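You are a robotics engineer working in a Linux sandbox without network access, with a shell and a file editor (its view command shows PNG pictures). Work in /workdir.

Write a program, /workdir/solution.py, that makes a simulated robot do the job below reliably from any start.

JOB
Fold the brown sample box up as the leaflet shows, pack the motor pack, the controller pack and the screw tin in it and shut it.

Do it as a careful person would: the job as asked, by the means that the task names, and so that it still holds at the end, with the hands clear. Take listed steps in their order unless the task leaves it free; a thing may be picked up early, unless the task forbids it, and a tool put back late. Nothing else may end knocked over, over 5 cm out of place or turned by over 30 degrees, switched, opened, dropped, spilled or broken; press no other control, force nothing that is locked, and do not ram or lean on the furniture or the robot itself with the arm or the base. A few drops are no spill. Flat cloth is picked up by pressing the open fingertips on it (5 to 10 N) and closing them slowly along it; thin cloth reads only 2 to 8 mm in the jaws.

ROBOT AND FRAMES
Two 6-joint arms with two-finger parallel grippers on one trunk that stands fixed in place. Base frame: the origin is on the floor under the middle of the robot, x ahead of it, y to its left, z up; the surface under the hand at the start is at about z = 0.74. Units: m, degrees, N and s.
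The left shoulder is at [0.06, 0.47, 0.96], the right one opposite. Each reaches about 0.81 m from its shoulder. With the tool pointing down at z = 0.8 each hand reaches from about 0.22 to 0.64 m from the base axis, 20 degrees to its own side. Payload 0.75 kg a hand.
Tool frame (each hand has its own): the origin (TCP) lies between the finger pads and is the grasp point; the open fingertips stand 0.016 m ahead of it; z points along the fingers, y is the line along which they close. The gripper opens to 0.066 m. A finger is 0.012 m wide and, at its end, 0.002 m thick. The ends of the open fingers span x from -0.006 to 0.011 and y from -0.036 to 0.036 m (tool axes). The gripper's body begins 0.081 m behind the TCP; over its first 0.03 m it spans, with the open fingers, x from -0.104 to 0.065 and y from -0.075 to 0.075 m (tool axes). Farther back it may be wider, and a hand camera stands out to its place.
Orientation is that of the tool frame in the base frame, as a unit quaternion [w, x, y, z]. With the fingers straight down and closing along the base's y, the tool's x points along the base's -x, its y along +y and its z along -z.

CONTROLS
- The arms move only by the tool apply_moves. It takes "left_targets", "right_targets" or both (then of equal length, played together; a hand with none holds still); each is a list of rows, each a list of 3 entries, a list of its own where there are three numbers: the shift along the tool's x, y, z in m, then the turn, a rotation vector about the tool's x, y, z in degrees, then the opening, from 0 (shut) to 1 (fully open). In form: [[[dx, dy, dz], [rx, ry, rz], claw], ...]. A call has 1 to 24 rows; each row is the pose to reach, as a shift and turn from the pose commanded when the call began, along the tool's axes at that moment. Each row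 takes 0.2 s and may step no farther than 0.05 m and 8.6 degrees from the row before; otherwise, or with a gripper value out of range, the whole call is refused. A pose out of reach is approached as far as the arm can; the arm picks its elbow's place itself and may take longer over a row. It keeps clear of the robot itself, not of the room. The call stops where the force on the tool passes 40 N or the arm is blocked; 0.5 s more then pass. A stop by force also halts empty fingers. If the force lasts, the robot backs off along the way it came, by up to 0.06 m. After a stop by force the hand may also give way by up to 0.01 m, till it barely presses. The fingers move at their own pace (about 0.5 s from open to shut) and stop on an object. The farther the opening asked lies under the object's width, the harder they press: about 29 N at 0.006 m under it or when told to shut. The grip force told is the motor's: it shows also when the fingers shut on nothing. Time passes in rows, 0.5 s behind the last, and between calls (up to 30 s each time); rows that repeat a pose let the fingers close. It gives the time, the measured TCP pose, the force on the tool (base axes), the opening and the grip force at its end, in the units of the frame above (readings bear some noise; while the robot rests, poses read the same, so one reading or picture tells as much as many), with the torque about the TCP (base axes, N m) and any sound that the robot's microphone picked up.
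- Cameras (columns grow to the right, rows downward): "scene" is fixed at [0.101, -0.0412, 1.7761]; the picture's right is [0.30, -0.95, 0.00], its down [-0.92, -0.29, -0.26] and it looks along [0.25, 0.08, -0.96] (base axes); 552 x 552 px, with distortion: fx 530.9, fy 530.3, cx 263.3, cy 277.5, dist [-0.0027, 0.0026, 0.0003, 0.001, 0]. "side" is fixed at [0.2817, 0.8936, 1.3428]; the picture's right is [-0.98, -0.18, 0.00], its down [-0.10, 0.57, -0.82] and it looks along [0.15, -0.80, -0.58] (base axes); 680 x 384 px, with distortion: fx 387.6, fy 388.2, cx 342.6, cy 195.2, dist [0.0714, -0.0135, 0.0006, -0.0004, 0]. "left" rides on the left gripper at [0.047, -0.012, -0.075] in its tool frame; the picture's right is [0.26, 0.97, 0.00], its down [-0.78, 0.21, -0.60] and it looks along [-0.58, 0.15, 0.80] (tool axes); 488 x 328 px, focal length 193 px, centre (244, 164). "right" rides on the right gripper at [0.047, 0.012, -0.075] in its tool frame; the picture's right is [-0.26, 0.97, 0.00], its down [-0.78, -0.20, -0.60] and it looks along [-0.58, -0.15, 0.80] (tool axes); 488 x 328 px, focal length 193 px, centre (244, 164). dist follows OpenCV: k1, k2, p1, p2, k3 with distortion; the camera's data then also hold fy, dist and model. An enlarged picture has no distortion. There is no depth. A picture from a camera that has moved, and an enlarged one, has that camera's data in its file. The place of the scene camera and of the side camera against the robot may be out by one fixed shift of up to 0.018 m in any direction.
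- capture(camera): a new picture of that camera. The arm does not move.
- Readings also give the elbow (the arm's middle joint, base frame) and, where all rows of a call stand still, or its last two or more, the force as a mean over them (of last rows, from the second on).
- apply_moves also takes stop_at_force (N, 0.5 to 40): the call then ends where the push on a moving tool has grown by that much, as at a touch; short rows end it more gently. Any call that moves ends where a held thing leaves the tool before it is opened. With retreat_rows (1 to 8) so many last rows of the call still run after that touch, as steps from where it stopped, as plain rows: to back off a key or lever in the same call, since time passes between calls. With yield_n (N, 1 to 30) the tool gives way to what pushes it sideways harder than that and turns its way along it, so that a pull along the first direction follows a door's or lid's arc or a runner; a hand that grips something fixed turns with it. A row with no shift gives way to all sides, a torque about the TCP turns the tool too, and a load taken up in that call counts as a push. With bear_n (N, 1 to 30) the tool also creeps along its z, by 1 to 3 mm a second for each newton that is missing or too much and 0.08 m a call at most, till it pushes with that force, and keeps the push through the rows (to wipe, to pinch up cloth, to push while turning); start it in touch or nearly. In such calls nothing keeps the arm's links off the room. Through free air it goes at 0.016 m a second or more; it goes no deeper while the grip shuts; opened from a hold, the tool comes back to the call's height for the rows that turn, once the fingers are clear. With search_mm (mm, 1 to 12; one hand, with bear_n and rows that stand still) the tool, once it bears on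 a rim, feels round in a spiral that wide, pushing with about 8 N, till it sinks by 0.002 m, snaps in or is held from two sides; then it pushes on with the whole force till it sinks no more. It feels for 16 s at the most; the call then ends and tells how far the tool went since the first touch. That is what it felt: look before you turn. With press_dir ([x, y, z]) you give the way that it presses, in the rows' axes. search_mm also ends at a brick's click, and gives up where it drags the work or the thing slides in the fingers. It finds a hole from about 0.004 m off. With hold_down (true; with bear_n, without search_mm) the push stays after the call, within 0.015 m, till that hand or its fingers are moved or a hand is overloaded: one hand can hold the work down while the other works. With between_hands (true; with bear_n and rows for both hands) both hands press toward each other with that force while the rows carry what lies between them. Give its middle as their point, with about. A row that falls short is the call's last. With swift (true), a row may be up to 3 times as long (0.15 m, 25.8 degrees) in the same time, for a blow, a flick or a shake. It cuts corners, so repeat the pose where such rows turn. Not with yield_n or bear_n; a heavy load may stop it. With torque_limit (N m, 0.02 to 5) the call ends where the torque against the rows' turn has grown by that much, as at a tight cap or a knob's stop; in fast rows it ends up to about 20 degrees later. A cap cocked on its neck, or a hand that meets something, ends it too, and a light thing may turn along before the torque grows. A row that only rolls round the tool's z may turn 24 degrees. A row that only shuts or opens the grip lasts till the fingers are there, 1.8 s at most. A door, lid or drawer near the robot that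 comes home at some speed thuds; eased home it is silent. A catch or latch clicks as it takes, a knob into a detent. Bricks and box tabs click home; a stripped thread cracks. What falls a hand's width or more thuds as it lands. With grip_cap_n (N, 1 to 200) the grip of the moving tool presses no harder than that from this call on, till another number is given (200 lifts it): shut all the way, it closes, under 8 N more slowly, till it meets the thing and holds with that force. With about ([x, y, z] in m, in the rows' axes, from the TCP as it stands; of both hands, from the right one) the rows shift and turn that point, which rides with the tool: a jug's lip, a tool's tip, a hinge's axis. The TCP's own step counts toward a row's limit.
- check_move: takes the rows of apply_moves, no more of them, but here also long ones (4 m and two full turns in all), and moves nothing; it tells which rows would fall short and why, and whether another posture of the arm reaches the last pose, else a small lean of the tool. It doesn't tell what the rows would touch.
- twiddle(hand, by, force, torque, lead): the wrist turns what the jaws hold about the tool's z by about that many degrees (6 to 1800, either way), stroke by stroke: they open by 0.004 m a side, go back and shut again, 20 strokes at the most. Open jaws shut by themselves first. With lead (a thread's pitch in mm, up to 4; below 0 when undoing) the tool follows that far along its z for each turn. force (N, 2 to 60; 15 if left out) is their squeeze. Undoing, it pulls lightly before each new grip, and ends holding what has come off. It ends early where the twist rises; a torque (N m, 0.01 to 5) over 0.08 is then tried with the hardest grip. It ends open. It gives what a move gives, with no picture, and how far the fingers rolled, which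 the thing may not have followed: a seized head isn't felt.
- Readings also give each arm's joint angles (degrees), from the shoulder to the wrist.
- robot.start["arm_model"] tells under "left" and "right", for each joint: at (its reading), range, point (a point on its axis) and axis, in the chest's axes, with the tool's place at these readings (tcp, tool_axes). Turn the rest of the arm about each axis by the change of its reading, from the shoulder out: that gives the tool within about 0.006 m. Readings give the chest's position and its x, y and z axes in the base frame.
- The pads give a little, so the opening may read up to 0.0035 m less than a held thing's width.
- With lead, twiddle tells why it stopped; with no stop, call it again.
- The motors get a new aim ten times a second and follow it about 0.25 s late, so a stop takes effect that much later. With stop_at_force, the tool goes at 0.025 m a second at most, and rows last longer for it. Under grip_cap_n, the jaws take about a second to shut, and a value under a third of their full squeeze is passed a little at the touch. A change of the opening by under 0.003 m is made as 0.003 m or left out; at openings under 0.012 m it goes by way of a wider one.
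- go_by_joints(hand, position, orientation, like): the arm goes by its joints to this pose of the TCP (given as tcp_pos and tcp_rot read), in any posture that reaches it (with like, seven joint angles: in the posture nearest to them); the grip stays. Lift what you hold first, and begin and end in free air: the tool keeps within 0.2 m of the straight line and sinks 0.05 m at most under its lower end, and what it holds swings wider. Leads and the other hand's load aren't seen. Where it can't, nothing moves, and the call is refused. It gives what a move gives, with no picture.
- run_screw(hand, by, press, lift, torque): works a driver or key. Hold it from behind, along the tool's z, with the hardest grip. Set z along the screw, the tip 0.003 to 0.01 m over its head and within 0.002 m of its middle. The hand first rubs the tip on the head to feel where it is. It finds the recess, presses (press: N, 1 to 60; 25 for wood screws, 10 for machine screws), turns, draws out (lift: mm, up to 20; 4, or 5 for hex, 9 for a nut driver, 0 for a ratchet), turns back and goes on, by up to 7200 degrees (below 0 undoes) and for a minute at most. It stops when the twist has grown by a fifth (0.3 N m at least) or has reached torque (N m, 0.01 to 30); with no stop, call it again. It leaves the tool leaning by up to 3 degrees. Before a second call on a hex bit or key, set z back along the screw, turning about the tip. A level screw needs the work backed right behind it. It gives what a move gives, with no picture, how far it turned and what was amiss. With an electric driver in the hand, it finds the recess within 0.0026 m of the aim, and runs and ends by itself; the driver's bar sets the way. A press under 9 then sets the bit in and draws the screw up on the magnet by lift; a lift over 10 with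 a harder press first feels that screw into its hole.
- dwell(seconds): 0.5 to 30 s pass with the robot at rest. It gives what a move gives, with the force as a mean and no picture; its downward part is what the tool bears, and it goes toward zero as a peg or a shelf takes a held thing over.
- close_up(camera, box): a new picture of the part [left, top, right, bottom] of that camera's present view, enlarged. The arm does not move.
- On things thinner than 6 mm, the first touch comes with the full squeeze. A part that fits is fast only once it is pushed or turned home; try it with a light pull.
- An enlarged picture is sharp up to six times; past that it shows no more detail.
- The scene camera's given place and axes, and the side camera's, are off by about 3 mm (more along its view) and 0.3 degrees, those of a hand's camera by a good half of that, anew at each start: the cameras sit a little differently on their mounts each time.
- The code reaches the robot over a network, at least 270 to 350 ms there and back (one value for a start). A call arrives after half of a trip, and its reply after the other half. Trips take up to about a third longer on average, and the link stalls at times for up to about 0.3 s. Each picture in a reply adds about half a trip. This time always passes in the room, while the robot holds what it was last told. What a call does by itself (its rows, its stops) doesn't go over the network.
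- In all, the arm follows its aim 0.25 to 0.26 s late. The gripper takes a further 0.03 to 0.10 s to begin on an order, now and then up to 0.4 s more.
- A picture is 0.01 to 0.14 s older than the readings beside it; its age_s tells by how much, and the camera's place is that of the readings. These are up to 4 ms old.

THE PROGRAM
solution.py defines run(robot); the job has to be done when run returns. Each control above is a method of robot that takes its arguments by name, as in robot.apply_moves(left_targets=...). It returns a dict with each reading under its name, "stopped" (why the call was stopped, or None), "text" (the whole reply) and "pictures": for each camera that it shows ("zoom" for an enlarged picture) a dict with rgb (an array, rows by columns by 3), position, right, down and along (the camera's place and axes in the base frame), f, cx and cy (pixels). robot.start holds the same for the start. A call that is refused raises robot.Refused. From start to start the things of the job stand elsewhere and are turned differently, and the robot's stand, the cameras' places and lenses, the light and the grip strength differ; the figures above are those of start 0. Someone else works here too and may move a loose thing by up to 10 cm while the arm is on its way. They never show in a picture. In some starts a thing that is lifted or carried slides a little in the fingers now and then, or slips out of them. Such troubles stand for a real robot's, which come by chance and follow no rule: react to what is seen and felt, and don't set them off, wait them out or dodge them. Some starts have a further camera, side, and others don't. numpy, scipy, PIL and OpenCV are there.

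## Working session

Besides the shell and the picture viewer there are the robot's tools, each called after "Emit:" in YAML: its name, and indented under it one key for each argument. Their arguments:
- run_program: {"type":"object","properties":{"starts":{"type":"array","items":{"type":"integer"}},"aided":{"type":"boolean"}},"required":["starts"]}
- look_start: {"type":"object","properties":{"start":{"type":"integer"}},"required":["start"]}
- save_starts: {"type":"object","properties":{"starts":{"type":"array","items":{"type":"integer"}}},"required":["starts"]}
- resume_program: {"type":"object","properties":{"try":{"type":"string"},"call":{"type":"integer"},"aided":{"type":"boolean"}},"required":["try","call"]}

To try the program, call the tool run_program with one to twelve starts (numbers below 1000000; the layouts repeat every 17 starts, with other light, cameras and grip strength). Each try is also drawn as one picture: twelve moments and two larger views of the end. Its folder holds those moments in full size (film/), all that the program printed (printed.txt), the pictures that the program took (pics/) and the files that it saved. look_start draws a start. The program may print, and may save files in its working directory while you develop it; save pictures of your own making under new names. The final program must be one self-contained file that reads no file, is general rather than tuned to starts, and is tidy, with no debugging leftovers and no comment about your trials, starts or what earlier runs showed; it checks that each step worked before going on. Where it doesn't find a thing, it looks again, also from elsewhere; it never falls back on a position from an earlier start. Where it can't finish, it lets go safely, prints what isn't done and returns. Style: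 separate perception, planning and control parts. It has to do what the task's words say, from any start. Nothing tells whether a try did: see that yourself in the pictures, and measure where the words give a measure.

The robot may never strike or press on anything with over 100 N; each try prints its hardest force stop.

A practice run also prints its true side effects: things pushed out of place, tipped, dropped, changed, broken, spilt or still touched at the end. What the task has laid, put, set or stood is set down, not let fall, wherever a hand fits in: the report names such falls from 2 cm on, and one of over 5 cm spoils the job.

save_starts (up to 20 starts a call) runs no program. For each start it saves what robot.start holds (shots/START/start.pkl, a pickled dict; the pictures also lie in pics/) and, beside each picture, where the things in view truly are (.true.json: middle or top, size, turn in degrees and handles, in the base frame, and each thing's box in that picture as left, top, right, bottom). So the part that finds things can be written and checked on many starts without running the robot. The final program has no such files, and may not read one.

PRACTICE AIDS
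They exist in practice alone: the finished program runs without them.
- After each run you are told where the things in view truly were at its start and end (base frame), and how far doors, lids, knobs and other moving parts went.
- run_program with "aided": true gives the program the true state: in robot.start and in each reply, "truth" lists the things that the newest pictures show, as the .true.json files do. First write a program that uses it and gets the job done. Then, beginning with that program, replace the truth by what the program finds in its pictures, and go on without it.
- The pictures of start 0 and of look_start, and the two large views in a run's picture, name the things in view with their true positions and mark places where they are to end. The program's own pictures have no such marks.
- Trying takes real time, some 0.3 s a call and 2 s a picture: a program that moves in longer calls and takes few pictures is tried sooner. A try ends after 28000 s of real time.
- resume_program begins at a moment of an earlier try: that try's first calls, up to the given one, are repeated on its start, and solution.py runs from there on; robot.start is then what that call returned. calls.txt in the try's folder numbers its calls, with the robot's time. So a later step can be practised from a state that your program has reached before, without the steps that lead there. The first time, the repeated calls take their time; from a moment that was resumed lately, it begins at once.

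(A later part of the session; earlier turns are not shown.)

```bash
cd /workdir; ls; ls runs | tail -5; cat solution.py; wc -l dev/*.py
```

```text
dev
pics
runs
shots
solution.py
start0
tools_truth.py
v
028_start0
029_start0
030_start0
031_start0
032_start0
import sys; sys.path.insert(0,'/workdir/dev')
from sk import *
def run(robot):
    b=Bot(robot,('032_start0',98)); F=b.mem['F']=Fr((.369,.0812),3.8)
    ear_grip(b,'left',F,1,1,110); F=locate(b)
    G=Fr((.39,.03),-8); carry(b,'left',F,G,-1); b.mem['F']=G; park(b,'left'); F=locate(b)
    ear_grip(b,'right',F,1,-1,110); F=locate(b)
    ear_grip(b,'right',F,-1,-1,110); F=locate(b)
    for roll in(44,35,25): Fold(b,'right',F,(0,-.133),-90,.046,roll=roll,name='inner wall')
  169 dev/core.py
   32 dev/dry.py
   25 dev/kin.py
  104 dev/lib.py
   22 dev/mont.py
   49 dev/outline.py
  175 dev/sk.py
   16 dev/vis.py
  592 total
```

```bash
cd /workdir; cat dev/core.py; cat dev/lib.py
```

```text
import numpy as np, pickle
from scipy.spatial.transform import Rotation as Rot
from lib import qR,rv,vr,Rx,Ry,Rz,DOWN,A,unit,toolR,sd,cd
from kin import Kin,IDX
import outline as ol
TIP=A(0.002,0,0.016)
HANDS=('left','right')
def grav(K,q):
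    p,R,P,X=K.fk(q); ms=[(1.2,(P[1]+P[2])/2,1),(1.0,(P[2]+P[4])/2,2),(.4,P[4],3),(.9,p-.12*R[:,2],5)]
    return np.array([sum(np.cross(c-P[i],[0,0,-9.8*m])@X[i] for m,c,j in ms if j>=i) for i in range(6)])
GS=np.array([0,.002,.002,.006,.006,0])
KP=np.array([120,220,140,80,80,20.])
class Arm:
    def __init__(s,h,model):
        s.h=h; s.K=Kin(model); s.par=np.zeros(18); s.q=s.K.q0.copy(); s.cmd=None; s.grip=1.; s.trim=np.zeros(3); s.s=np.zeros(6); s.lag=np.zeros(6); s.F=np.zeros(3); s.off=TIP
    def lead(s,q,side,F,comp=1.):
        g=grav(s.K,q); p,R,P,X=s.K.fk(q)
        fr=np.radians([.25,.15+.055*abs(g[1]),.4,.1,.14,.3]); bias=np.radians(-.115)*g*[0,1,1,0,0,0]
        return q+bias+fr*side*comp+s.lag+np.cross(X,p+R@s.off-P)@F/KP
    def dq(s,q): return s.par[:6]*np.radians(2)+s.par[6:12]*GS*grav(s.K,q)
    def true(s,p,R,q):
        a,B,_,_=s.K.fk(q); c,D,_,_=s.K.fk(q+s.dq(q)); E=D@B.T
        return p+c-a+s.trim,E@R
    def motor(s,p,R,q):
        qt,e=s.K.ik(p-s.trim,R,q+s.dq(q)); qm=qt-s.dq(q); qm=qt-s.dq(qm); a,B,_,_=s.K.fk(qm)
        marg=np.degrees(np.minimum(qm-s.K.lim[:,0],s.K.lim[:,1]-qm)).min()
        return a,B,qm,e,marg
class Plan(Exception): pass
class Bot:
    def __init__(s,robot,resume=None):
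        s.r=robot; s.last=robot.start; s.n=0; s.hist={}
        if resume:
            st=pickle.load(open(f'/workdir/runs/{resume[0]}/state.pkl','rb'))
            s.hist={k:v for k,v in st.items() if k<=resume[1]}
            s.arm,s.mem,s.truth=pickle.loads(st[resume[1]]); s.n=resume[1]
            s.cams=pickle.load(open(f'/workdir/runs/{resume[0]}/cams.pkl','rb'))
            if 'left_tcp_pos' not in s.last: s.last=s.mem['last']
        else:
            s.arm={h:Arm(h,robot.start['arm_model'][h]) for h in HANDS}; s.mem={}; s.truth={}
            for h in HANDS: s.arm[h].cmd=s.read(h)
            s.cams={k:{a:(b if a!='rgb' else b.shape) for a,b in v.items()} for k,v in robot.start['pictures'].items()}
        pickle.dump(s.cams,open('cams.pkl','wb'))
        s.take(robot.start)
    def take(s,r):
        for t in r.get('truth') or []:
            t=dict(t); t['n']=s.n; s.truth[t['name'].replace('brown sample box','').strip() or 'box']=t
    def call(s,name,**k):
        r=getattr(s.r,name)(**k); s.n+=1
        if 'left_tcp_pos' in r: s.last=r; s.mem['last']={k:v for k,v in r.items() if k not in('pictures','truth','text')}
        s.take(r); s.save(); return r
    def save(s):
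        s.hist[s.n]=pickle.dumps((s.arm,s.mem,s.truth)); pickle.dump(s.hist,open('state.pkl','wb'))
    def read(s,h): return np.array(s.last[h+'_tcp_pos'],float),qR(s.last[h+'_tcp_rot'])
    def joints(s,h): return np.radians(np.array(s.last[h+'_joint angles'])[IDX])
    def pose(s,h): return s.arm[h].true(*s.read(h),s.joints(h))
    def aim(s,h): a=s.arm[h]; return a.true(*a.K.fk(a.q)[:2],a.q)
    def force(s,h): return np.array(s.last.get(h+'_mean force',s.last[h+'_wrist_force']),float)
    def rows(s,h,wps,step,ang,comp=1.):
        a=s.arm[h]; p,R=s.aim(h); g=a.grip; out=[]; q=a.q; side=a.s; F=a.F
        for w in wps:
            t=np.array(w[0],float) if w[0] is not None else p; S=w[1] if w[1] is not None else R
            g2=w[2] if len(w)>2 and w[2] is not None else g
            F2=np.array(w[3],float) if len(w)>3 and w[3] is not None else F
            d=vr(R.T@S)
            n=max(1,int(np.ceil(max(np.linalg.norm(t-p)/step,np.linalg.norm(d)/ang,np.linalg.norm(F2-F)/4)-1e-9)))
            for i in range(1,n+1):
                m,M,q2,e,marg=a.motor(p+(t-p)*i/n,R@rv(d*i/n),q)
                if e>5e-4 or marg<1 or np.abs(q2-q).max()>.7: raise Plan(f'{h} cannot reach {p+(t-p)*i/n} e={e:.4f} q={np.degrees(q2).round()} from {np.degrees(q).round()}')
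                side=np.clip(side+(q2-q)/np.radians(.08),-1,1); q=q2; Fi=F+(F2-F)*i/n
                m,M=a.K.fk(a.lead(q,side,Fi,comp))[:2]
                out.append((m,M,g+(g2-g)*i/n,q,side,Fi))
            p,R,g,F=t,S,g2,F2
        return out
    def move(s,step=0.025,ang=6,hold=0,comp=1.,**kw):
        P={h:s.rows(h,kw.pop(h),min(step,.033),min(ang,6.5),comp) for h in HANDS if h in kw}
        N=max(len(v) for v in P.values())+hold
        for h in P: P[h]+=[P[h][-1]]*(N-len(P[h]))
        for i in range(0,N,24):
            a={}
            for h in P:
                p0,R0=s.arm[h].cmd
                a[h+'_targets']=[[list(map(float,R0.T@(p-p0))),list(map(float,vr(R0.T@R))),float(np.clip(g,0,1))] for p,R,g,*_ in P[h][i:i+24]]
            r=s.call('apply_moves',**a,**kw)
            for h in P:
                a=s.arm[h]; p,R,a.grip,a.q,a.s,a.F=P[h][i:i+24][-1]; a.cmd=(p,R)
            if r['stopped']:
                print('STOP',s.n,r['stopped'])
                for h in P: a=s.arm[h]; a.cmd=s.read(h); a.q=s.mq(h); a.F=np.zeros(3); a.s=np.zeros(6); a.dirty=1
                s.save(); return r
            s.save()
        return r
    def mq(s,h): return s.arm[h].K.ik(*s.read(h),s.joints(h))[0]
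    def learn(s,h,gain=.8):
        a=s.arm[h]; a.lag=a.lag+gain*(a.q-s.mq(h))*[1,1,1,0,0,0]
    def err(s,h,off=TIP):
        p,R=s.pose(h); c,C=s.aim(h); return np.round((p+R@off-c-C@off)*1000,1)
    def best_q(s,h,p,R):
        a=s.arm[h]; best=None
        for j4 in(0,60,-60):
          for j6 in(-120,0,120):
            m,M,q,e,marg=a.motor(p,R,np.radians([40,20,90,j4,60,j6])); m,M,q,e,marg=a.motor(p,R,q)
            if e<5e-4 and marg>2 and abs(q[0])<2.2:
                c=abs(q[3])+(q[4]<0)*1+.2*abs(q[5])
                if best is None or c<best[0]: best=(c,m,M,q)
        if best is None: raise Plan(f'{h} no posture for {p} {R}')
        return best[1:]
    def jump(s,h,w):
        m,M,q=s.best_q(h,w[0],w[1]); x=Rot.from_matrix(M).as_quat(); d=np.degrees(q)
        r=s.call('go_by_joints',hand=h,position=list(map(float,m)),orientation=[float(x[i]) for i in(3,0,1,2)],like=[float(v) for v in(d[0],d[1],0,d[2],d[3],d[4],d[5])])
        if r['stopped']: print('JUMP',r['stopped'])
        s.arm[h].cmd=(m,M); s.arm[h].q=q; s.arm[h].s=np.zeros(6); s.save()
        if len(w)>2 and w[2] is not None and abs(w[2]-s.arm[h].grip)>.01: s.move(**{h:[(None,None,w[2])]})
    def go(s,h,w,**k):
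        try:
            q=s.rows(h,[w],.03,7)[-1][3]
            if np.abs(q-s.best_q(h,w[0],w[1])[2]).max()>.3: raise Plan
            s.move(**{h:[w]},**k)
        except Plan: s.jump(h,w)
    def settle(s,h,w,it=3,tol=0.0008,mask=(1,1,1)):
        for _ in range(it):
            m,M=s.pose(h); e=(w[0]+w[1]@TIP-m-M@TIP)*mask
            if np.linalg.norm(e)<tol: break
            p,R=s.aim(h); s.move(**{h:[(p+e*.9,R)]})
    def cap(s,cam):
        r=s.call('capture',camera=cam); s.save(); return r['pictures'][cam]
    def zoom(s,cam,box):
        r=s.call('close_up',camera=cam,box=[float(b) for b in box]); s.save(); return r['pictures']['zoom']
    def zoom_at(s,cam,p,half):
        c=s.cams[cam]
        d=np.array(p)-c['position']; z=d@c['along']; u=c['cx']+c['f']*(d@c['right'])/z; v=c['cy']+c['f']*(d@c['down'])/z
        H,W=c['rgb'][:2]; w=min(c['f']*half/z*(W/H)**.5,W/2); hh=w*H/W
        u=np.clip(u,w,W-w); v=np.clip(v,hh,H-hh)
        return s.zoom(cam,[u-w,v-hh,u+w,v+hh])
    def ang(s):
        b=s.truth['box']
        nm=lambda k:{'lid':'lid','lid flap':'flap','left lid wing':'Lw','right lid wing':'Rw'}.get(k) or ''.join(w[0] for w in k.split()).upper()
        return f"box {b['centre']} {b['yaw']} t{b['tilt']} "+' '.join(f"{nm(k)}={t['now']:.0f}"+('' if t['n']==s.n else '?') for k,t in sorted(s.truth.items()) if 'now' in t and abs(t['now'])>0.5)
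class Fr:
    def __init__(s,c,yaw): s.o=A(c[0],c[1],0.74); s.R=Rz(yaw); s.yaw=yaw
    def w(s,p,R,g=None,off=TIP,F=None):
        R=s.R@R; return (s.o+s.R@np.array(p,float)-R@off,R,g,None if F is None else s.R@np.array(F,float))
    def tip(s,b,h,off=TIP):
        p,R=b.pose(h); return np.round(s.R.T@(p+R@off-s.o)*1000,1)
    def P(s,p): return s.o+s.R@np.array(p,float)
def fin(sign,g=1.): return A(.002,sign*.033*g,.016)
def calibrate(b,F,views):
    obs=[]
    for h in HANDS:
        a=b.arm[h]
        for w in views[h]:
            try: b.go(h,w,step=.045,ang=8.3)
            except Plan as e: print(e); continue
            c=b.cap(h); r=ol.fit_cam(c,F.o,F.R)
            if r is None or r[2]<40 or r[3]>.3: print('bad view',h,r and r[2:4]); continue
            q=b.joints(h); p,R,P,X=a.K.fk(q); J=np.vstack([np.cross(X,c['position']-P).T,X.T])
            M=np.zeros((6,39)); k=18*HANDS.index(h)
            M[:,k:k+18]=np.hstack([J*np.radians(2),J*grav(a.K,q)*GS,np.block([[R*.0015,np.zeros((3,3))],[np.zeros((3,3)),R*np.radians(.2)]])])
            M[0,36]=M[1,37]=-.0005; M[:3,38]=-np.cross([0,0,1],c['position']-F.o)*.006; M[5,38]=-.006
            W=np.linalg.inv(np.linalg.cholesky(r[1]+np.diag([.0004]*3+[.0015]*3)**2)); obs.append((W@M,W@r[0]))
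        b.go(h,PARK[h],step=.045,ang=8.3)
    M=np.vstack([o[0] for o in obs]); y=np.concatenate([o[1] for o in obs]); x=np.linalg.solve(M.T@M+np.eye(39),M.T@y)
    print('calib chi',np.mean((y-M@x)**2),len(obs),x.round(1))
    b.arm['left'].par=x[:18]; b.arm['right'].par=x[18:36]
    return Fr(F.o[:2]+x[36:38]*.0005,F.yaw+np.degrees(x[38]*.006))
PARK={'left':(A(.3,.47,1.02),DOWN,1),'right':(A(.32,-.3,1.0),DOWN,1)}
def views(F):
    def v(p,ty,tx,roll): return (A(F.o[0]+p[0],F.o[1]+p[1],.74+p[2]),Rx(ty)@Ry(tx)@DOWN@Rz(roll),1)
    return {'left':[v((-.02,.15,.14),0,0,-70),v((-.03,.1,.1),-15,15,0),v((0,.08,.12),-10,0,90),v((0,.0,.1),-40,10,70),v((-.02,-.05,.1),-45,20,0),v((0,-.06,.13),-30,0,-80),v((.03,.1,.13),-25,-10,-100)],
            'right':[v((-.02,-.17,.14),10,0,70),v((-.03,-.1,.12),30,15,0),v((0,-.1,.12),25,0,-60),v((0,-.03,.1),45,10,-80),v((-.02,.02,.1),50,20,0),v((0,0,.13),40,0,80),v((.02,-.1,.13),30,-10,100)]}
import numpy as np, pickle, os, json
from scipy.spatial.transform import Rotation as Rot, Slerp
def qR(q): return Rot.from_quat([q[1],q[2],q[3],q[0]]).as_matrix()
def rv(v): return Rot.from_rotvec(np.radians(v)).as_matrix()
def vr(R): return np.degrees(Rot.from_matrix(R).as_rotvec())
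def Rz(a): return rv([0,0,a])
def Ry(a): return rv([0,a,0])
def Rx(a): return rv([a,0,0])
DOWN=np.diag([-1.,1.,-1.])
def A(*a): return np.array(a,float)
np.set_printoptions(precision=4,suppress=True,linewidth=200)
class Bot:
    def __init__(s,robot,resume=None):
        s.r=robot; s.last=robot.start; s.n=0; s.mem={}; s.log=[]
        s.truth={}
        if resume:
            st=pickle.load(open(f'/workdir/runs/{resume[0]}/state.pkl','rb'))
            s.hist={k:v for k,v in st.items() if k<=resume[1]}
            d=pickle.loads(st[resume[1]]); s.cmd=d['cmd']; s.grip=d['grip']; s.mem=d['mem']; s.truth=d['truth']; s.n=resume[1]
        else:
            s.hist={}
            s.cmd={h:s.meas(h) for h in('left','right')}
            s.grip={'left':1.,'right':1.}
        s.take(robot.start)
    def take(s,r):
        for t in r.get('truth') or []:
            t=dict(t); t['n']=s.n; s.truth[t['name'].replace('brown sample box','').strip() or 'box']=t
    def call(s,name,**k):
        r=getattr(s.r,name)(**k); s.n+=1
        if 'left_tcp_pos' in r: s.last=r
        s.take(r); return r
    def save(s):
        s.hist[s.n]=pickle.dumps(dict(cmd=s.cmd,grip=s.grip,mem=s.mem,truth=s.truth))
        pickle.dump(s.hist,open('state.pkl','wb'))
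    def meas(s,h): return np.array(s.last[h+'_tcp_pos'],float),qR(s.last[h+'_tcp_rot'])
    def force(s,h): return np.array(s.last[h+'_wrist_force'],float)
    def rows(s,h,wps,step,ang):
        p,R=s.cmd[h]; g=s.grip[h]; out=[]
        for w in wps:
            q=np.array(w[0],float) if w[0] is not None else p; S=w[1] if w[1] is not None else R
            g2=w[2] if len(w)>2 and w[2] is not None else g
            d=vr(R.T@S)
            n=max(1,int(np.ceil(max(np.linalg.norm(q-p)/step,np.linalg.norm(d)/ang)-1e-9)))
            for i in range(1,n+1): out.append((p+(q-p)*i/n,R@rv(d*i/n),g+(g2-g)*i/n))
            p,R,g=q,S,g2
        return out
    def move(s,step=0.03,ang=7,hold=0,**kw):
        P={h:s.rows(h,kw.pop(h),step,ang) for h in('left','right') if h in kw}
        N=max(len(v) for v in P.values())+hold
        for h in P: P[h]+=[P[h][-1]]*(N-len(P[h]))
        for i in range(0,N,24):
            a={}
            for h in P:
                p0,R0=s.cmd[h]
                a[h+'_targets']=[[list(map(float,R0.T@(p-p0))),list(map(float,vr(R0.T@R))),float(np.clip(g,0,1))] for p,R,g in P[h][i:i+24]]
            pre={h:(s.cmd[h][0]-s.meas(h)[0]) for h in P}
            r=s.call('apply_moves',**a,**kw)
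            for h in P:
                p,R,g=P[h][i:i+24][-1]; s.cmd[h]=(p,R); s.grip[h]=g
            if r['stopped']:
                print('STOP',s.n,r['stopped'])
                for h in P: s.cmd[h]=(s.meas(h)[0]+pre[h],s.meas(h)[1])
                s.save(); return r
            s.save()
        return r
    def settle(s,h,p,R=None,it=2,tol=0.001):
        for _ in range(it):
            m,M=s.meas(h); e=p-m
            dR=np.eye(3) if R is None else R@M.T
            if np.linalg.norm(e)<tol and np.linalg.norm(vr(dR))<0.7: break
            s.move(**{h:[(s.cmd[h][0]+e,dR@s.cmd[h][1])]})
    def cap(s,cam):
        r=s.call('capture',camera=cam); s.save(); return r['pictures'][cam]
    def zoom(s,cam,box):
        r=s.call('close_up',camera=cam,box=[float(b) for b in box]); s.save(); return r['pictures']['zoom']
    def zoom_at(s,cam,p,half):
        c=s.mem.setdefault('cam_'+cam,None) or {k:v for k,v in s.r.start['pictures'][cam].items()}
        s.mem['cam_'+cam]=c
        d=np.array(p)-c['position']; z=d@c['along']; u=c['cx']+c['f']*(d@c['right'])/z; v=c['cy']+c['f']*(d@c['down'])/z
        H,W=c['rgb'].shape[:2]; w=c['f']*half/z*(W/H)**.5; hh=w*H/W
        u=np.clip(u,w,W-w); v=np.clip(v,hh,H-hh)
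        return s.zoom(cam,[u-w,v-hh,u+w,v+hh])
    def show(s,h,tag=''):
        p,R=s.meas(h); c,C=s.cmd[h]
        print(f'[{s.n}] {tag} {h} meas',p,'err mm',np.round((p-c)*1000,1),'deg',np.round(vr(R@C.T),1),'F',s.force(h),'op',s.last[h+'_opening'],s.last[h+'_grasp_force'])
    def angles(s,tag=''):
        b=s.truth['box']
        print(f'[{s.n}] {tag}',b['centre'],b['yaw'],b['tilt'],{''.join(w[0] for w in k.split()).upper() if k!='lid' else 'lid':t['now'] for k,t in s.truth.items() if 'now' in t and t['n']>=s.n-1 and abs(t['now'])>0.5})
def unit(v): v=np.array(v,float); return v/np.linalg.norm(v)
def toolR(z,x=None,y=None):
    z=unit(z)
    if x is not None: x=unit(np.array(x)-z*np.dot(x,z)); y=np.cross(z,x)
    else: y=unit(np.array(y)-z*np.dot(y,z)); x=np.cross(y,z)
    return np.stack([x,y,z],1)
def sd(a): return np.sin(np.radians(a))
def cd(a): return np.cos(np.radians(a))
TIP=A(0.002,0,0.016)
class Fr:
    def __init__(s,c,yaw): s.o=A(c[0],c[1],0.74); s.R=Rz(yaw)
    def w(s,p,R,g=None,off=TIP):
        R=s.R@R; return (s.o+s.R@np.array(p,float)-R@off,R,g)
    def tip(s,b,h,off=TIP):
        p,R=b.meas(h); return s.R.T@(p+R@off-s.o)
    def P(s,p): return s.o+s.R@np.array(p,float)
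```

```bash
cd /workdir; cat dev/sk.py
```

```text
from core import *
from scipy.optimize import least_squares
PIV={'box':(0,0),'left side':(-.0915,0),'right side':(.0915,0),'front wall':(0,-.0765),'back wall':(0,.0765)}
def tframe(b):
    P=[];Q=[]
    for k,v in PIV.items():
        t=b.truth.get(k)
        if t and t['n']==b.n: P.append(v); Q.append((t['centre'] if k=='box' else t['pivot'])[:2])
    P=np.array(P);Q=np.array(Q); y0=b.truth['box']['yaw']
    f=lambda x:np.r_[(P@Rz(x[2])[:2,:2].T+x[:2]-Q).ravel()/.0003,(x[2]-y0)/.3]
    x=least_squares(f,[*Q[0],y0]).x; return Fr(x[:2],x[2])
def locate(b):
    b.cap('scene'); F=b.mem['F']=tframe(b); b.save(); print(b.n,'frame',F.o[:2].round(4),round(F.yaw,1),b.ang()); return F
def feasible(b,h,wps):
    a=b.arm[h]; keep=a.q
    try:
        a.q=b.best_q(h,wps[0][0],wps[0][1])[2]; r=b.rows(h,wps,.02,6); q=np.array([x[3] for x in r])
        return np.degrees(np.minimum(q-a.K.lim[:,0],a.K.lim[:,1]-q)).min(),np.degrees(np.abs(np.diff(q,axis=0)).sum())
    except Plan as e: return -1,0
    finally: a.q=keep
def up(w,dz,g=None): return (w[0]+[0,0,dz],w[1],w[2] if g is None else g,np.zeros(3))
def travel(b,h,w,clear=.09):
    p,R=b.aim(h); z=.74+clear+.016
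    if p[2]<z-.002: b.move(**{h:[(A(p[0],p[1],z),R,None,np.zeros(3))]})
    w=up(w,max(0,z-w[0][2]))
    if getattr(b.arm[h],'dirty',0): b.arm[h].dirty=0; b.jump(h,w)
    else: b.go(h,w,step=.033)
def park(b,h): travel(b,h,PARK[h])
# ---------------------------------------------------------------- items
def grasp_R(az,tilt):
    """closing axis horizontal, hand camera toward azimuth az+180, fingers leaning toward az"""
    return Rz(az)@Ry(-tilt)@DOWN
def pick(b,h,c,az,tilt,width):
    R=grasp_R(az,tilt); z=.005+.007*abs(sd(tilt)); back=A(cd(az),sd(az),0)*np.tan(np.radians(tilt))*(.011-z)
    w=(A(c[0],c[1],.74+z)+back-R@TIP,R,1.,np.zeros(3)); b.arm[h].off=TIP
    travel(b,h,w); b.move(**{h:[up(w,.035)]}); b.learn(h); b.move(**{h:[w]},step=.01)
    b.move(**{h:[(None,None,0.)]},hold=6,grip_cap_n=14); print(b.n,'pick',b.last[h+'_opening'],b.last[h+'_grasp_force'],b.err(h))
    return w[0]-A(c[0],c[1],.74),R
def place(b,h,held,c,turn,floor=0.,lift=.03,opening=1.):
    d,R=held; w=(A(c[0],c[1],.74+floor)+Rz(turn)@d,Rz(turn)@R,None,np.zeros(3))
    p,R0=b.aim(h); b.move(**{h:[(p+[0,0,lift],R0)]},step=.015); b.move(**{h:[up(w,p[2]+lift-w[0][2])]}); print(b.n,'carry',b.last[h+'_opening'],b.force(h),b.err(h))
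    b.move(**{h:[up(w,.01),(w[0],w[1],None,A(0,0,-3))]},step=.008,hold=1); print(b.n,'set',b.force(h),b.err(h))
    b.move(**{h:[(None,None,opening)]},hold=3); b.move(**{h:[up(w,.07)]},step=.015)
# ---------------------------------------------------------------- blank
def drag(b,F,G,at=(0,.03),h='left',f=6):
    best=None
    for roll in(0,90,-90,180):
        path=[Fr(F.o[:2]+(G.o[:2]-F.o[:2])*t,F.yaw+(G.yaw-F.yaw)*t).w([*at,.003],DOWN@Rz(roll),1.,F=[0,0,-f]) for t in np.linspace(0,1,5)]
        if feasible(b,h,path)[0]>3: best=path; break
    b.arm[h].off=TIP; w=best[0]
    travel(b,h,w); b.move(**{h:[up(w,.012)]}); b.learn(h); b.move(**{h:[up(w,0),w]},step=.004,hold=1)
    b.move(**{h:best[1:]},step=.01,ang=2.5,hold=1); print(b.n,'dragged',b.force(h),b.err(h),b.ang())
    b.move(**{h:[up(best[-1],0),up(best[-1],.008)]},step=.002); b.move(**{h:[up(best[-1],.06)]})
def gap(a,th,phi,L):
    A_=A(-a,.0015+.002*sd(phi)); y=A(cd(phi),sd(phi)); z=A(sd(phi),-cd(phi)); n=A(sd(th),-cd(th)); C=L*A(cd(th),sd(th))+.0015*n
    if th-phi<90 and (C-A_)@z<0: return (C-A_)@y
    return (.0015-n@A_)/(n@y)
def rest(th): return max(0,.555*th-4.7)
class Stop(Exception): pass
class Fold:
    def __init__(s,b,h,F,hinge,az,L,flip=None,roll=44,name=None):
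        s.b,s.h,s.F,s.H,s.az,s.L,s.roll,s.name=b,h,F,A(*hinge,0),az,L,roll,name; s.a=.015; s.phi=0; s.k=1.; s.H0=s.H
        opts=[]
        for s.sg in((1,-1) if flip is None else (flip,)):
            opts.append((feasible(b,h,[up(s.w(-3,.066),.09),s.w(-3,.066),s.w(roll,.05),s.w(roll,.01)]),s.sg))
        s.sg=max(opts,key=lambda o:min(o[0][0],15)-o[0][1]*.01)[1]; print('fold flip',s.sg,[round(o[0][0]) for o in opts])
    def R(s,phi): return Rz(s.az)@Ry(-phi)@DOWN@Rz(90*s.sg)
    def w(s,phi,op,claw=None,f=0,dz=0,bias=0):
        return s.F.w(s.H+Rz(s.az)@A(-s.a,0,dz+.003+.002*max(0,sd(phi))),s.R(phi),(op if claw is None else claw)/.066,A(.002,-s.sg*op/2,.016),F=Rz(s.az)@A(-bias,0,-f*s.k))
    def face(s,phi,r,claw,dx=0):
        return s.F.w(s.H+Rz(s.az)@A(dx-r*sd(phi),0,.0015+r*cd(phi)),s.R(phi),claw/.066,F=[0,0,0])
    def mv(s,wp,**k):
        r=s.b.move(**{s.h:wp},**k)['stopped']
        if r: s.st('stop')
        if r and 'held thing' not in r: raise Stop
    def op(s): return s.b.last[s.h+'_opening']
    def tip(s,side): return Rz(-s.az)@(s.F.tip(s.b,s.h,A(.002,side*s.sg*s.op()/2,.016))-s.H*1000)
    def st(s,*t):
        b=s.b; G=tframe(b); d=Rz(-s.az)@(s.F.R.T@(G.P(s.H0)-s.F.P(s.H)))*1000
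        print(b.n,*[round(float(x),4) if isinstance(x,float) else x for x in t],'A',s.tip(-1).round(1),'Bz',s.tip(1)[2].round(1),'op',s.op(),b.last[s.h+'_grasp_force'],(Rz(-s.az)@s.F.R.T@b.force(s.h)).round(),'H',d[0].round(1),'yaw',round(G.yaw-s.F.yaw,1),'TH',b.truth[s.name]['now'])
    def hover(s,phi):
        b=s.b; b.arm[s.h].off=fin(-s.sg); w=s.w(phi,.066)
        travel(b,s.h,w); s.mv([up(w,.008)],step=.02); b.learn(s.h)
    def press(s,phi,f):
        s.mv([s.w(phi,.066,dz=.004),s.w(phi,.066),s.w(phi,.066,f=f)],step=.004); s.phi=phi
    def release(s,f=9):
        op=s.op(); n=max(3,int((.066-op)/.0045)); p=s.phi; x0=s.tip(-1)[0]
        s.mv([s.w(p,op,f=f)]+[s.w(p*(1-(i-1)/n),op+min(.066-op,max(.004,(.066-op)*i/n)),f=f) for i in range(1,n+1)]+[s.w(0,.066,f=f)],ang=6.5); s.phi=0
        s.H=s.H+Rz(s.az)@A((s.tip(-1)[0]-x0)/1000,0,0); s.st('released'); s.mv([s.w(0,.066),s.w(0,.066,dz=.004)],step=.004)
    def lift(s,f=23,bias=6):
        L=s.L; s.a=min(.066-L-.0055,.018); s.hover(-2); s.press(-2,f); claw=s.a+L-.014
        s.mv([s.w(-2,s.a+L-.001,claw,f)],hold=5,grip_cap_n=8); s.st('pinch')
        op=s.op(); s.shift(op+.0005-L); a=s.a; wp=[s.w(p,op,claw,f) for p in(-2.7,-3.3,-3.3)]+[s.w(-3.1,op,claw,f,bias=bias)]
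        for th in np.r_[np.arange(.3,4,.8),np.arange(4.5,10,1.4),np.arange(11,90,2.8)]:
            x,z=a+L*cd(th),L*sd(th)-.003; phi=np.degrees(np.arctan2(z,x))
            if phi>s.roll or th-phi>24: break
            d=np.hypot(x,z)-.001; wp.append(s.w(phi,d,claw,f,bias=bias)); s.phi,top=phi,th
        s.mv(wp,ang=3.2); s.st('lift',top,d,a); ok=s.op()>claw+.002; s.rebase(s.op()+.001,top) if ok else 0; s.release(); return rest(top) if ok else 0
    def shift(s,a):
        s.H=s.H+Rz(s.az)@A(a-s.a,0,0); s.a=a
    def rebase(s,d,th):
        s.H=s.H+Rz(s.az)@A(s.tip(-1)[0]/1000+s.a,0,0)
    def stick(s,th0,lead,roll):
        L,a=s.L,s.a; hh=L*sd(th0)-.003; path=[]
        for th in np.arange(th0,130,4.):
            x,z=a+L*cd(th),L*sd(th)-.003
            op=np.sqrt(max(x*x+z*z-hh*hh,1e-4)); phi=np.degrees(np.arctan2(z,x)-np.arctan2(hh,op))
            if path and(phi>roll or th-phi>lead): break
            path.append((phi,op,th))
        return path
    def turn(s,th0,goal,f=20,bias=3):
        L=s.L; s.a=min(.026,.066-L*cd(th0)-.006)
        if getattr(s.b.arm[s.h],'dirty',0): s.hover(0)
        s.press(0,f); s.st('press',s.a)
        path=s.stick(th0,58,s.roll); phi,op,th=path[-1]; claw=op-(.003 if th-phi>=50 else .009)
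        s.mv([s.w(0,path[0][1],claw,f)]*4+[s.w(p,o,claw,f,bias=bias) for p,o,t in path],ang=4,grip_cap_n=6); s.phi=phi; s.st('turn',phi,op,th)
        if th-phi<50: s.release(); return rest(th)
        a=s.a; op=claw; wp=[]; p0=phi; roll=s.roll+1; top=90+roll+np.degrees(np.arcsin((a*cd(roll)-.0015)/L))
        for t in np.arange(th,125,.5):
            phi=np.clip(t-62,p0,roll); d=gap(a,t,phi,L)
            if op-d>=.0032: op=d
            elif phi-s.phi<4: continue
            wp.append(s.w(phi,op,f=f,bias=bias)); s.phi=phi
        end=gap(a,top,roll,L); s.phi=roll
        s.mv(wp+[s.w(roll,(op+end)/2,end-.003,f,bias=bias),s.w(roll,end,end-.003,f,bias=bias)],ang=5,hold=4,grip_cap_n=16); s.st('over',end,top)
        s.release(); return 90
    def flatten(s,th0,f=20,bias=3,low=5):
        L=s.L; s.a=a=L+.005; phi=22; s.mv([s.w(phi,.066,dz=.006)]); s.press(phi,f); s.st('press')
        s.mv([s.w(phi,o,f=f,bias=bias) for o in np.linspace(.0625,.028,9)]+[s.w(p,.028,f=f) for p in np.linspace(phi,low,6)],hold=2,grip_cap_n=20); s.st('flat')
        s.mv([s.w(phi,.028,f=9)],ang=5); s.phi=phi
        s.mv([s.w(phi,o,f=9) for o in np.linspace(.033,.066,7)]+[s.w(phi,.066),s.w(phi,.066,dz=.004)]); s.st('released')
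    def fold(s,goal):
        th=s.lift()
        for _ in range(3):
            if 0<th<90: th=s.turn(th,goal)
def mv(b,**k):
    if b.move(**k)['stopped']: raise Stop
def ear_grip(b,h,F,sx,sy,goal=125,dwell=0,r=.036,press=0):
    Hh=A(sx*.0915,sy*.0735,0); sgn=sx*sy
    def w(t,flip,z=.02,claw=0.,dx=0):
        Q=Rz(sgn*t); return F.w(Hh+Q@A(sx*dx,sy*r,z),Q@DOWN@Rz(flip),claw/.066,F=[0,0,-press*np.clip((t-40)/30,0,1)*(claw==0)])
    sc={f:feasible(b,h,[w(0,f,.1),w(0,f)]+[w(t,f) for t in np.linspace(0,goal,8)]) for f in(90,-90)}; f=max(sc,key=lambda f:sc[f][0]); print(sc)
    b.arm[h].off=TIP; travel(b,h,w(0,f,claw=.045,dx=.008)); mv(b,**{h:[w(0,f,.06,.045,.008)]}); b.learn(h)
    mv(b,**{h:[w(0,f,.02,.045,.008),w(0,f,claw=.012,dx=.002),w(0,f,claw=.012)]},hold=1,grip_cap_n=200); mv(b,**{h:[w(0,f)]},grip_cap_n=12); print(b.n,'grip',b.last[h+'_opening'],b.ang())
    mv(b,**{h:[w(t,f) for t in np.linspace(0,goal,21)]},hold=dwell*5); print(b.n,'turned',b.last[h+'_opening'],b.last[h+'_wrist_torque'],b.ang())
    mv(b,**{h:[w(t,f) for t in np.linspace(goal,70,10)]+[w(70,f,claw=.02)]*2+[w(70,f,.08,claw=.02)]}); print(b.n,'left',b.ang())

def carry(b,h,F,G,sx,Y=0.):
    def w(F,flip,z=.02,claw=0.,dx=0): return F.w([sx*(.0915+dx),Y,z],DOWN@Rz(flip),claw/.066,F=[0,0,0])
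    Fs=[Fr(F.o[:2]+(G.o[:2]-F.o[:2])*t,F.yaw+(G.yaw-F.yaw)*t) for t in np.linspace(0,1,6)]
    sc={f:feasible(b,h,[w(F,f,.1)]+[w(H,f) for H in Fs]) for f in(90,-90)}; f=max(sc,key=lambda f:sc[f][0])
    b.arm[h].off=TIP; travel(b,h,w(F,f,claw=.045,dx=.006)); mv(b,**{h:[w(F,f,.06,.045,.006)]}); b.learn(h)
    mv(b,**{h:[w(F,f,.02,.045,.006),w(F,f,claw=.012,dx=.002),w(F,f,claw=.012)]},hold=1,grip_cap_n=200); mv(b,**{h:[w(F,f)]},grip_cap_n=14)
    mv(b,**{h:[w(H,f) for H in Fs]},step=.015,ang=3,hold=1)
    mv(b,**{h:[w(G,f,claw=.03,dx=.005)]*3+[w(G,f,.08,.03,.005)]})
def sound(r): return [l for l in r['text'].split('\n') if 'sound' in l or 'heard' in l or 'click' in l]
def anchor(b,h,F,p,R,f=18):
    b.arm[h].off=TIP; w=F.w([*p,.003+.003],R,0.)
    travel(b,h,w); mv(b,**{h:[up(w,.012)]}); b.learn(h); mv(b,**{h:[up(w,0),(*w[:3],A(0,0,-f))]},step=.005); print(b.n,'anchor',b.force(h),b.err(h))
def front(b,F,h='right'):
    def w(y,z,t,op,flip,finger=1,claw=None,f=0):
        R=Rx(t)@DOWN@Rz(flip); sg=1 if flip==0 else -1
        return F.w([0,y/1000-.0765,z/1000],R,(op if claw is None else claw)/66,A(.002,sg*finger*op/2000,.016),F=[0,f,0])
    def path(fl):
        return [[w(-115,12,42,0,fl)],[w(-113,3,42,0,fl),w(-99,3,42,0,fl),w(-88,12,42,0,fl)],[w(-70,28,42,0,fl),w(-45,36,42,0,fl)],[w(-20,37,42,0,fl),w(-3,36,42,0,fl,f=3)],
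          [w(-2,64,40,0,fl,f=3),w(12,72,40,14,fl,f=3),w(24,68,37,30,fl,f=3)],[w(30,56,32,38,fl,f=3)],[w(29,42,22,33,fl,f=3),w(24,28,12,26,fl,f=3)],[w(17,18,3,18.5,fl,f=3)],[w(9,15,0,10,fl,claw=5)]]
    sc={f:feasible(b,h,sum(path(f),[])) for f in(0,180)}; fl=max(sc,key=lambda f:sc[f][0]); print(sc)
    b.arm[h].off=TIP; P=path(fl); travel(b,h,P[0][0])
    for i,seg in enumerate(P):
        r=b.move(**{h:seg},step=.006,ang=4,hold=3*(i==8),grip_cap_n=25 if i==8 else 200)
        if i==0: b.learn(h)
        print(b.n,i,b.err(h),b.force(h).round(),b.last[h+'_opening'],sound(r),b.ang())
        if i in(3,5,7): b.zoom_at('side',F.P([0,-.07,.03]),.1)
        if r['stopped']: break
    b.move(**{h:[w(15,15,0,24,fl)]*2+[w(15,90,0,24,fl)]}); print(b.ang())
```

Emit:
resume_program:
  try: "032_start0"
  call: 98
  aided: true

```text
start 0: the program crashed; ended at 252 s after 9 calls; force stops 0; side effects: none; picture: runs/033_start0/film.png
truly, at the start (base frame, m): brown sample box middle [0.382, 0.159, 0.741], turned 25.0 degrees; motor pack middle [0.466, -0.169, 0.751], turned -46.0 degrees; brown sample box inside top [0.381, 0.16, 0.743], turned 25.0 degrees; controller pack middle [0.306, -0.26, 0.75], turned -6.0 degrees; screw tin middle [0.634, -0.077, 0.75], turned 50.0 degrees; brown sample box left front ear middle [0.32, 0.017, 0.741], turned to -0.0 degrees (shut 90.0, open 0.0); brown sample box left side middle [0.276, 0.11, 0.741], turned to 0.0 degrees (shut 90.0, open 0.0); brown sample box front wall middle [0.424, 0.067, 0.741], turned to -0.0 degrees (shut 90.0, open 0.0); brown sample box wall top middle [0.436, 0.041, 0.741], turned to -0.0 degrees (shut 90.0, open 0.0); brown sample box inner wall middle [0.448, 0.016, 0.741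], turned to -0.0 degrees (shut 90.0, open 0.0); brown sample box left back ear middle [0.234, 0.201, 0.741], turned to 0.0 degrees (shut 90.0, open 0.0); brown sample box back wall middle [0.339, 0.25, 0.741], turned to -0.0 degrees (shut 90.0, open 0.0); brown sample box right front ear middle [0.53, 0.114, 0.741], turned to -0.0 degrees (shut 90.0, open 0.0); brown sample box right side middle [0.487, 0.207, 0.741], turned to 0.0 degrees (shut 90.0, open 0.0); brown sample box right back ear middle [0.445, 0.299, 0.741], turned to 0.0 degrees (shut 90.0, open 0.0); brown sample box left lid wing middle [0.202, 0.296, 0.741], turned to 0.0 degrees (shut 90.0, open 0.0)
truly, at the end (base frame, m): brown sample box middle [0.466, 0.043, 0.742], turned 58.0 degrees; motor pack middle [0.52, -0.263, 0.751], turned -90.0 degrees; brown sample box inside top [0.464, 0.044, 0.743], turned 58.0 degrees; controller pack middle [0.306, -0.26, 0.75], turned -6.0 degrees; screw tin middle [0.634, -0.077, 0.75], turned 50.0 degrees; brown sample box right back ear middle [0.429, 0.171, 0.768], turned to 19.5 degrees (shut 90.0, open 0.0); brown sample box back wall middle [0.38, 0.097, 0.742], turned to 0.0 degrees (shut 90.0, open 0.0); brown sample box right side middle [0.518, 0.126, 0.765], turned to 75.3 degrees (shut 90.0, open 0.0); brown sample box right lid wing middle [0.353, 0.24, 0.742], turned to 0.0 degrees (shut 90.0, open 0.0); brown sample box lid middle [0.299, 0.149, 0.741], turned to -0.0 degrees (shut 90.0, open 0.0); brown sample box left back ear middle [0.35, 0.027, 0.771], turned to 55.5 degrees (shut 90.0, open 0.0); brown sample box right front ear middle [0.605, 0.071, 0.765], turned to -1.0 degrees (shut 90.0, open 0.0); brown sample box left side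 middle [0.413, -0.039, 0.765], turned to 75.1 degrees (shut 90.0, open 0.0); brown sample box lid flap middle [0.222, 0.197, 0.741], turned to 0.0 degrees (shut 90.0, open 0.0); brown sample box left lid wing middle [0.24, 0.061, 0.742], turned to 0.0 degrees (shut 90.0, open 0.0); brown sample box front wall middle [0.551, -0.011, 0.742], turned to 0.0 degrees (shut 90.0, open 0.0)
truly, parts that move: brown sample box left front ear turns from 90 (shut) to 0 (open) degrees: -0 at the start, -12.2 to -0 on the way, -2.2 at the end; brown sample box left side turns from 90 (shut) to 0 (open) degrees: 0 at the start, 0 to 140.9 on the way, 75.1 at the end; brown sample box front wall turns from 90 (shut) to 0 (open) degrees: -0 at the start, -0 to 0.1 on the way, 0 at the end; brown sample box wall top turns from 90 (shut) to 0 (open) degrees: -0 at the start, -0 to -0 on the way, -0 at the end; brown sample box inner wall turns from 90 (shut) to 0 (open) degrees: -0 at the start, -0 to -0 on the way, -0 at the end; brown sample box left back ear turns from 90 (shut) to 0 (open) degrees: 0 at the start, -12.2 to 111.9 on the way, 55.5 at the end; brown sample box back wall turns from 90 (shut) to 0 (open) degrees: -0 at the start, -0 to 0.7 on the way, 0 at the end; brown sample box right front ear turns from 90 (shut) to 0 (open) degrees: -0 at the start, -14.5 to -0 on the way, -1 at the end
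28.951338225832746), np.float64(163.73337638471594)), -90: (-1, 0)}
103 grip 0.0019 box [0.369, 0.078, 0.742] 5.0 t0 LBE=56 LFE=-2? LS=75 RBE=-1 RFE=-1 RS=90
104 turned 0.0022 [-0.06, -0.05, -0.11] box [0.466, 0.044, 0.742] 58.0 t0 LBE=56 LFE=-2? LS=75 RBE=55 RFE=-1 RS=90
105 left box [0.466, 0.043, 0.742] 58.0 t0 LBE=56 LFE=-2? LS=75 RBE=20 RFE=-1 RS=75
106 frame [0.4658 0.0432] 57.7 box [0.466, 0.043, 0.742] 58.0 t0 LBE=56 LFE=-2? LS=75 RBE=20 RFE=-1 RS=75
Traceback (most recent call last):
  File "/workdir/dev/core.py", line 115, in go
    q=s.rows(h,[w],.03,7)[-1][3]
      ~~~~~~^^^^^^^^^^^^^
  File "/workdir/dev/core.py", line 68, in rows
    if e>5e-4 or marg<1 or np.abs(q2-q).max()>.7: raise Plan(f'{h} cannot reach {p+(t-p)*i/n} e={e:.4f} q={np.degrees(q2).round()} from {np.degrees(q).round()}')
                                                  ^^^^^^^^^^^^^^^^^^^^^^^^^^^^^^^^^^^^^^^^^^^^^^^^^^^^^^^^^^^^^^^^^^^^^^^^^^^^^^^^^^^^^^^^^^^^^^^^^^^^^^^^^^^^^^^
core.Plan: left cannot reach [ 0.4163 -0.014   0.846 ] e=0.0174 q=[53. 69. 15.  2. 97. 25.] from [51. 56. 40.  2. 85. 25.]

During handling of the above exception, another exception occurred:

Traceback (most recent call last):
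  File "solution.py", line 6, in run
    G=Fr((.39,.03),-8); carry(b,'left',F,G,-1); b.mem['F']=G; park(b,'left'); F=locate(b)
                        ~~~~~^^^^^^^^^^^^^^^^^
  File "/workdir/dev/sk.py", line 152, in carry
    b.arm[h].off=TIP; travel(b,h,w(F,f,claw=.045,dx=.006)); mv(b,**{h:[w(F,f,.06,.045,.006)]}); b.learn(h)
                      ~~~~~~^^^^^^^^^^^^^^^^^^^^^^^^^^^^^^
  File "/workdir/dev/sk.py", line 27, in travel
    else: b.go(h,w,step=.033)
          ~~~~^^^^^^^^^^^^^^^
  File "/workdir/dev/core.py", line 118, in go
    except Plan: s.jump(h,w)
                 ~~~~~~^^^^^
  File "/workdir/dev/core.py", line 108, in jump
    m,M,q=s.best_q(h,w[0],w[1]); x=Rot.from_matrix(M).as_quat(); d=np.degrees(q)
          ~~~~~~~~^^^^^^^^^^^^^
  File "/workdir/dev/core.py", line 105, in best_q
    if best is None: raise Plan(f'{h} no posture for {p} {R}')
                     ^^^^^^^^^^^^^^^^^^^^^^^^^^^^^^^^^^^^^^^^^
core.Plan: left no posture for [ 0.4154 -0.0403  0.846 ] [[-0.845   0.5347  0.    ]
 [ 0.5347  0.845   0.    ]
 [ 0.      0.     -1.    ]]
```

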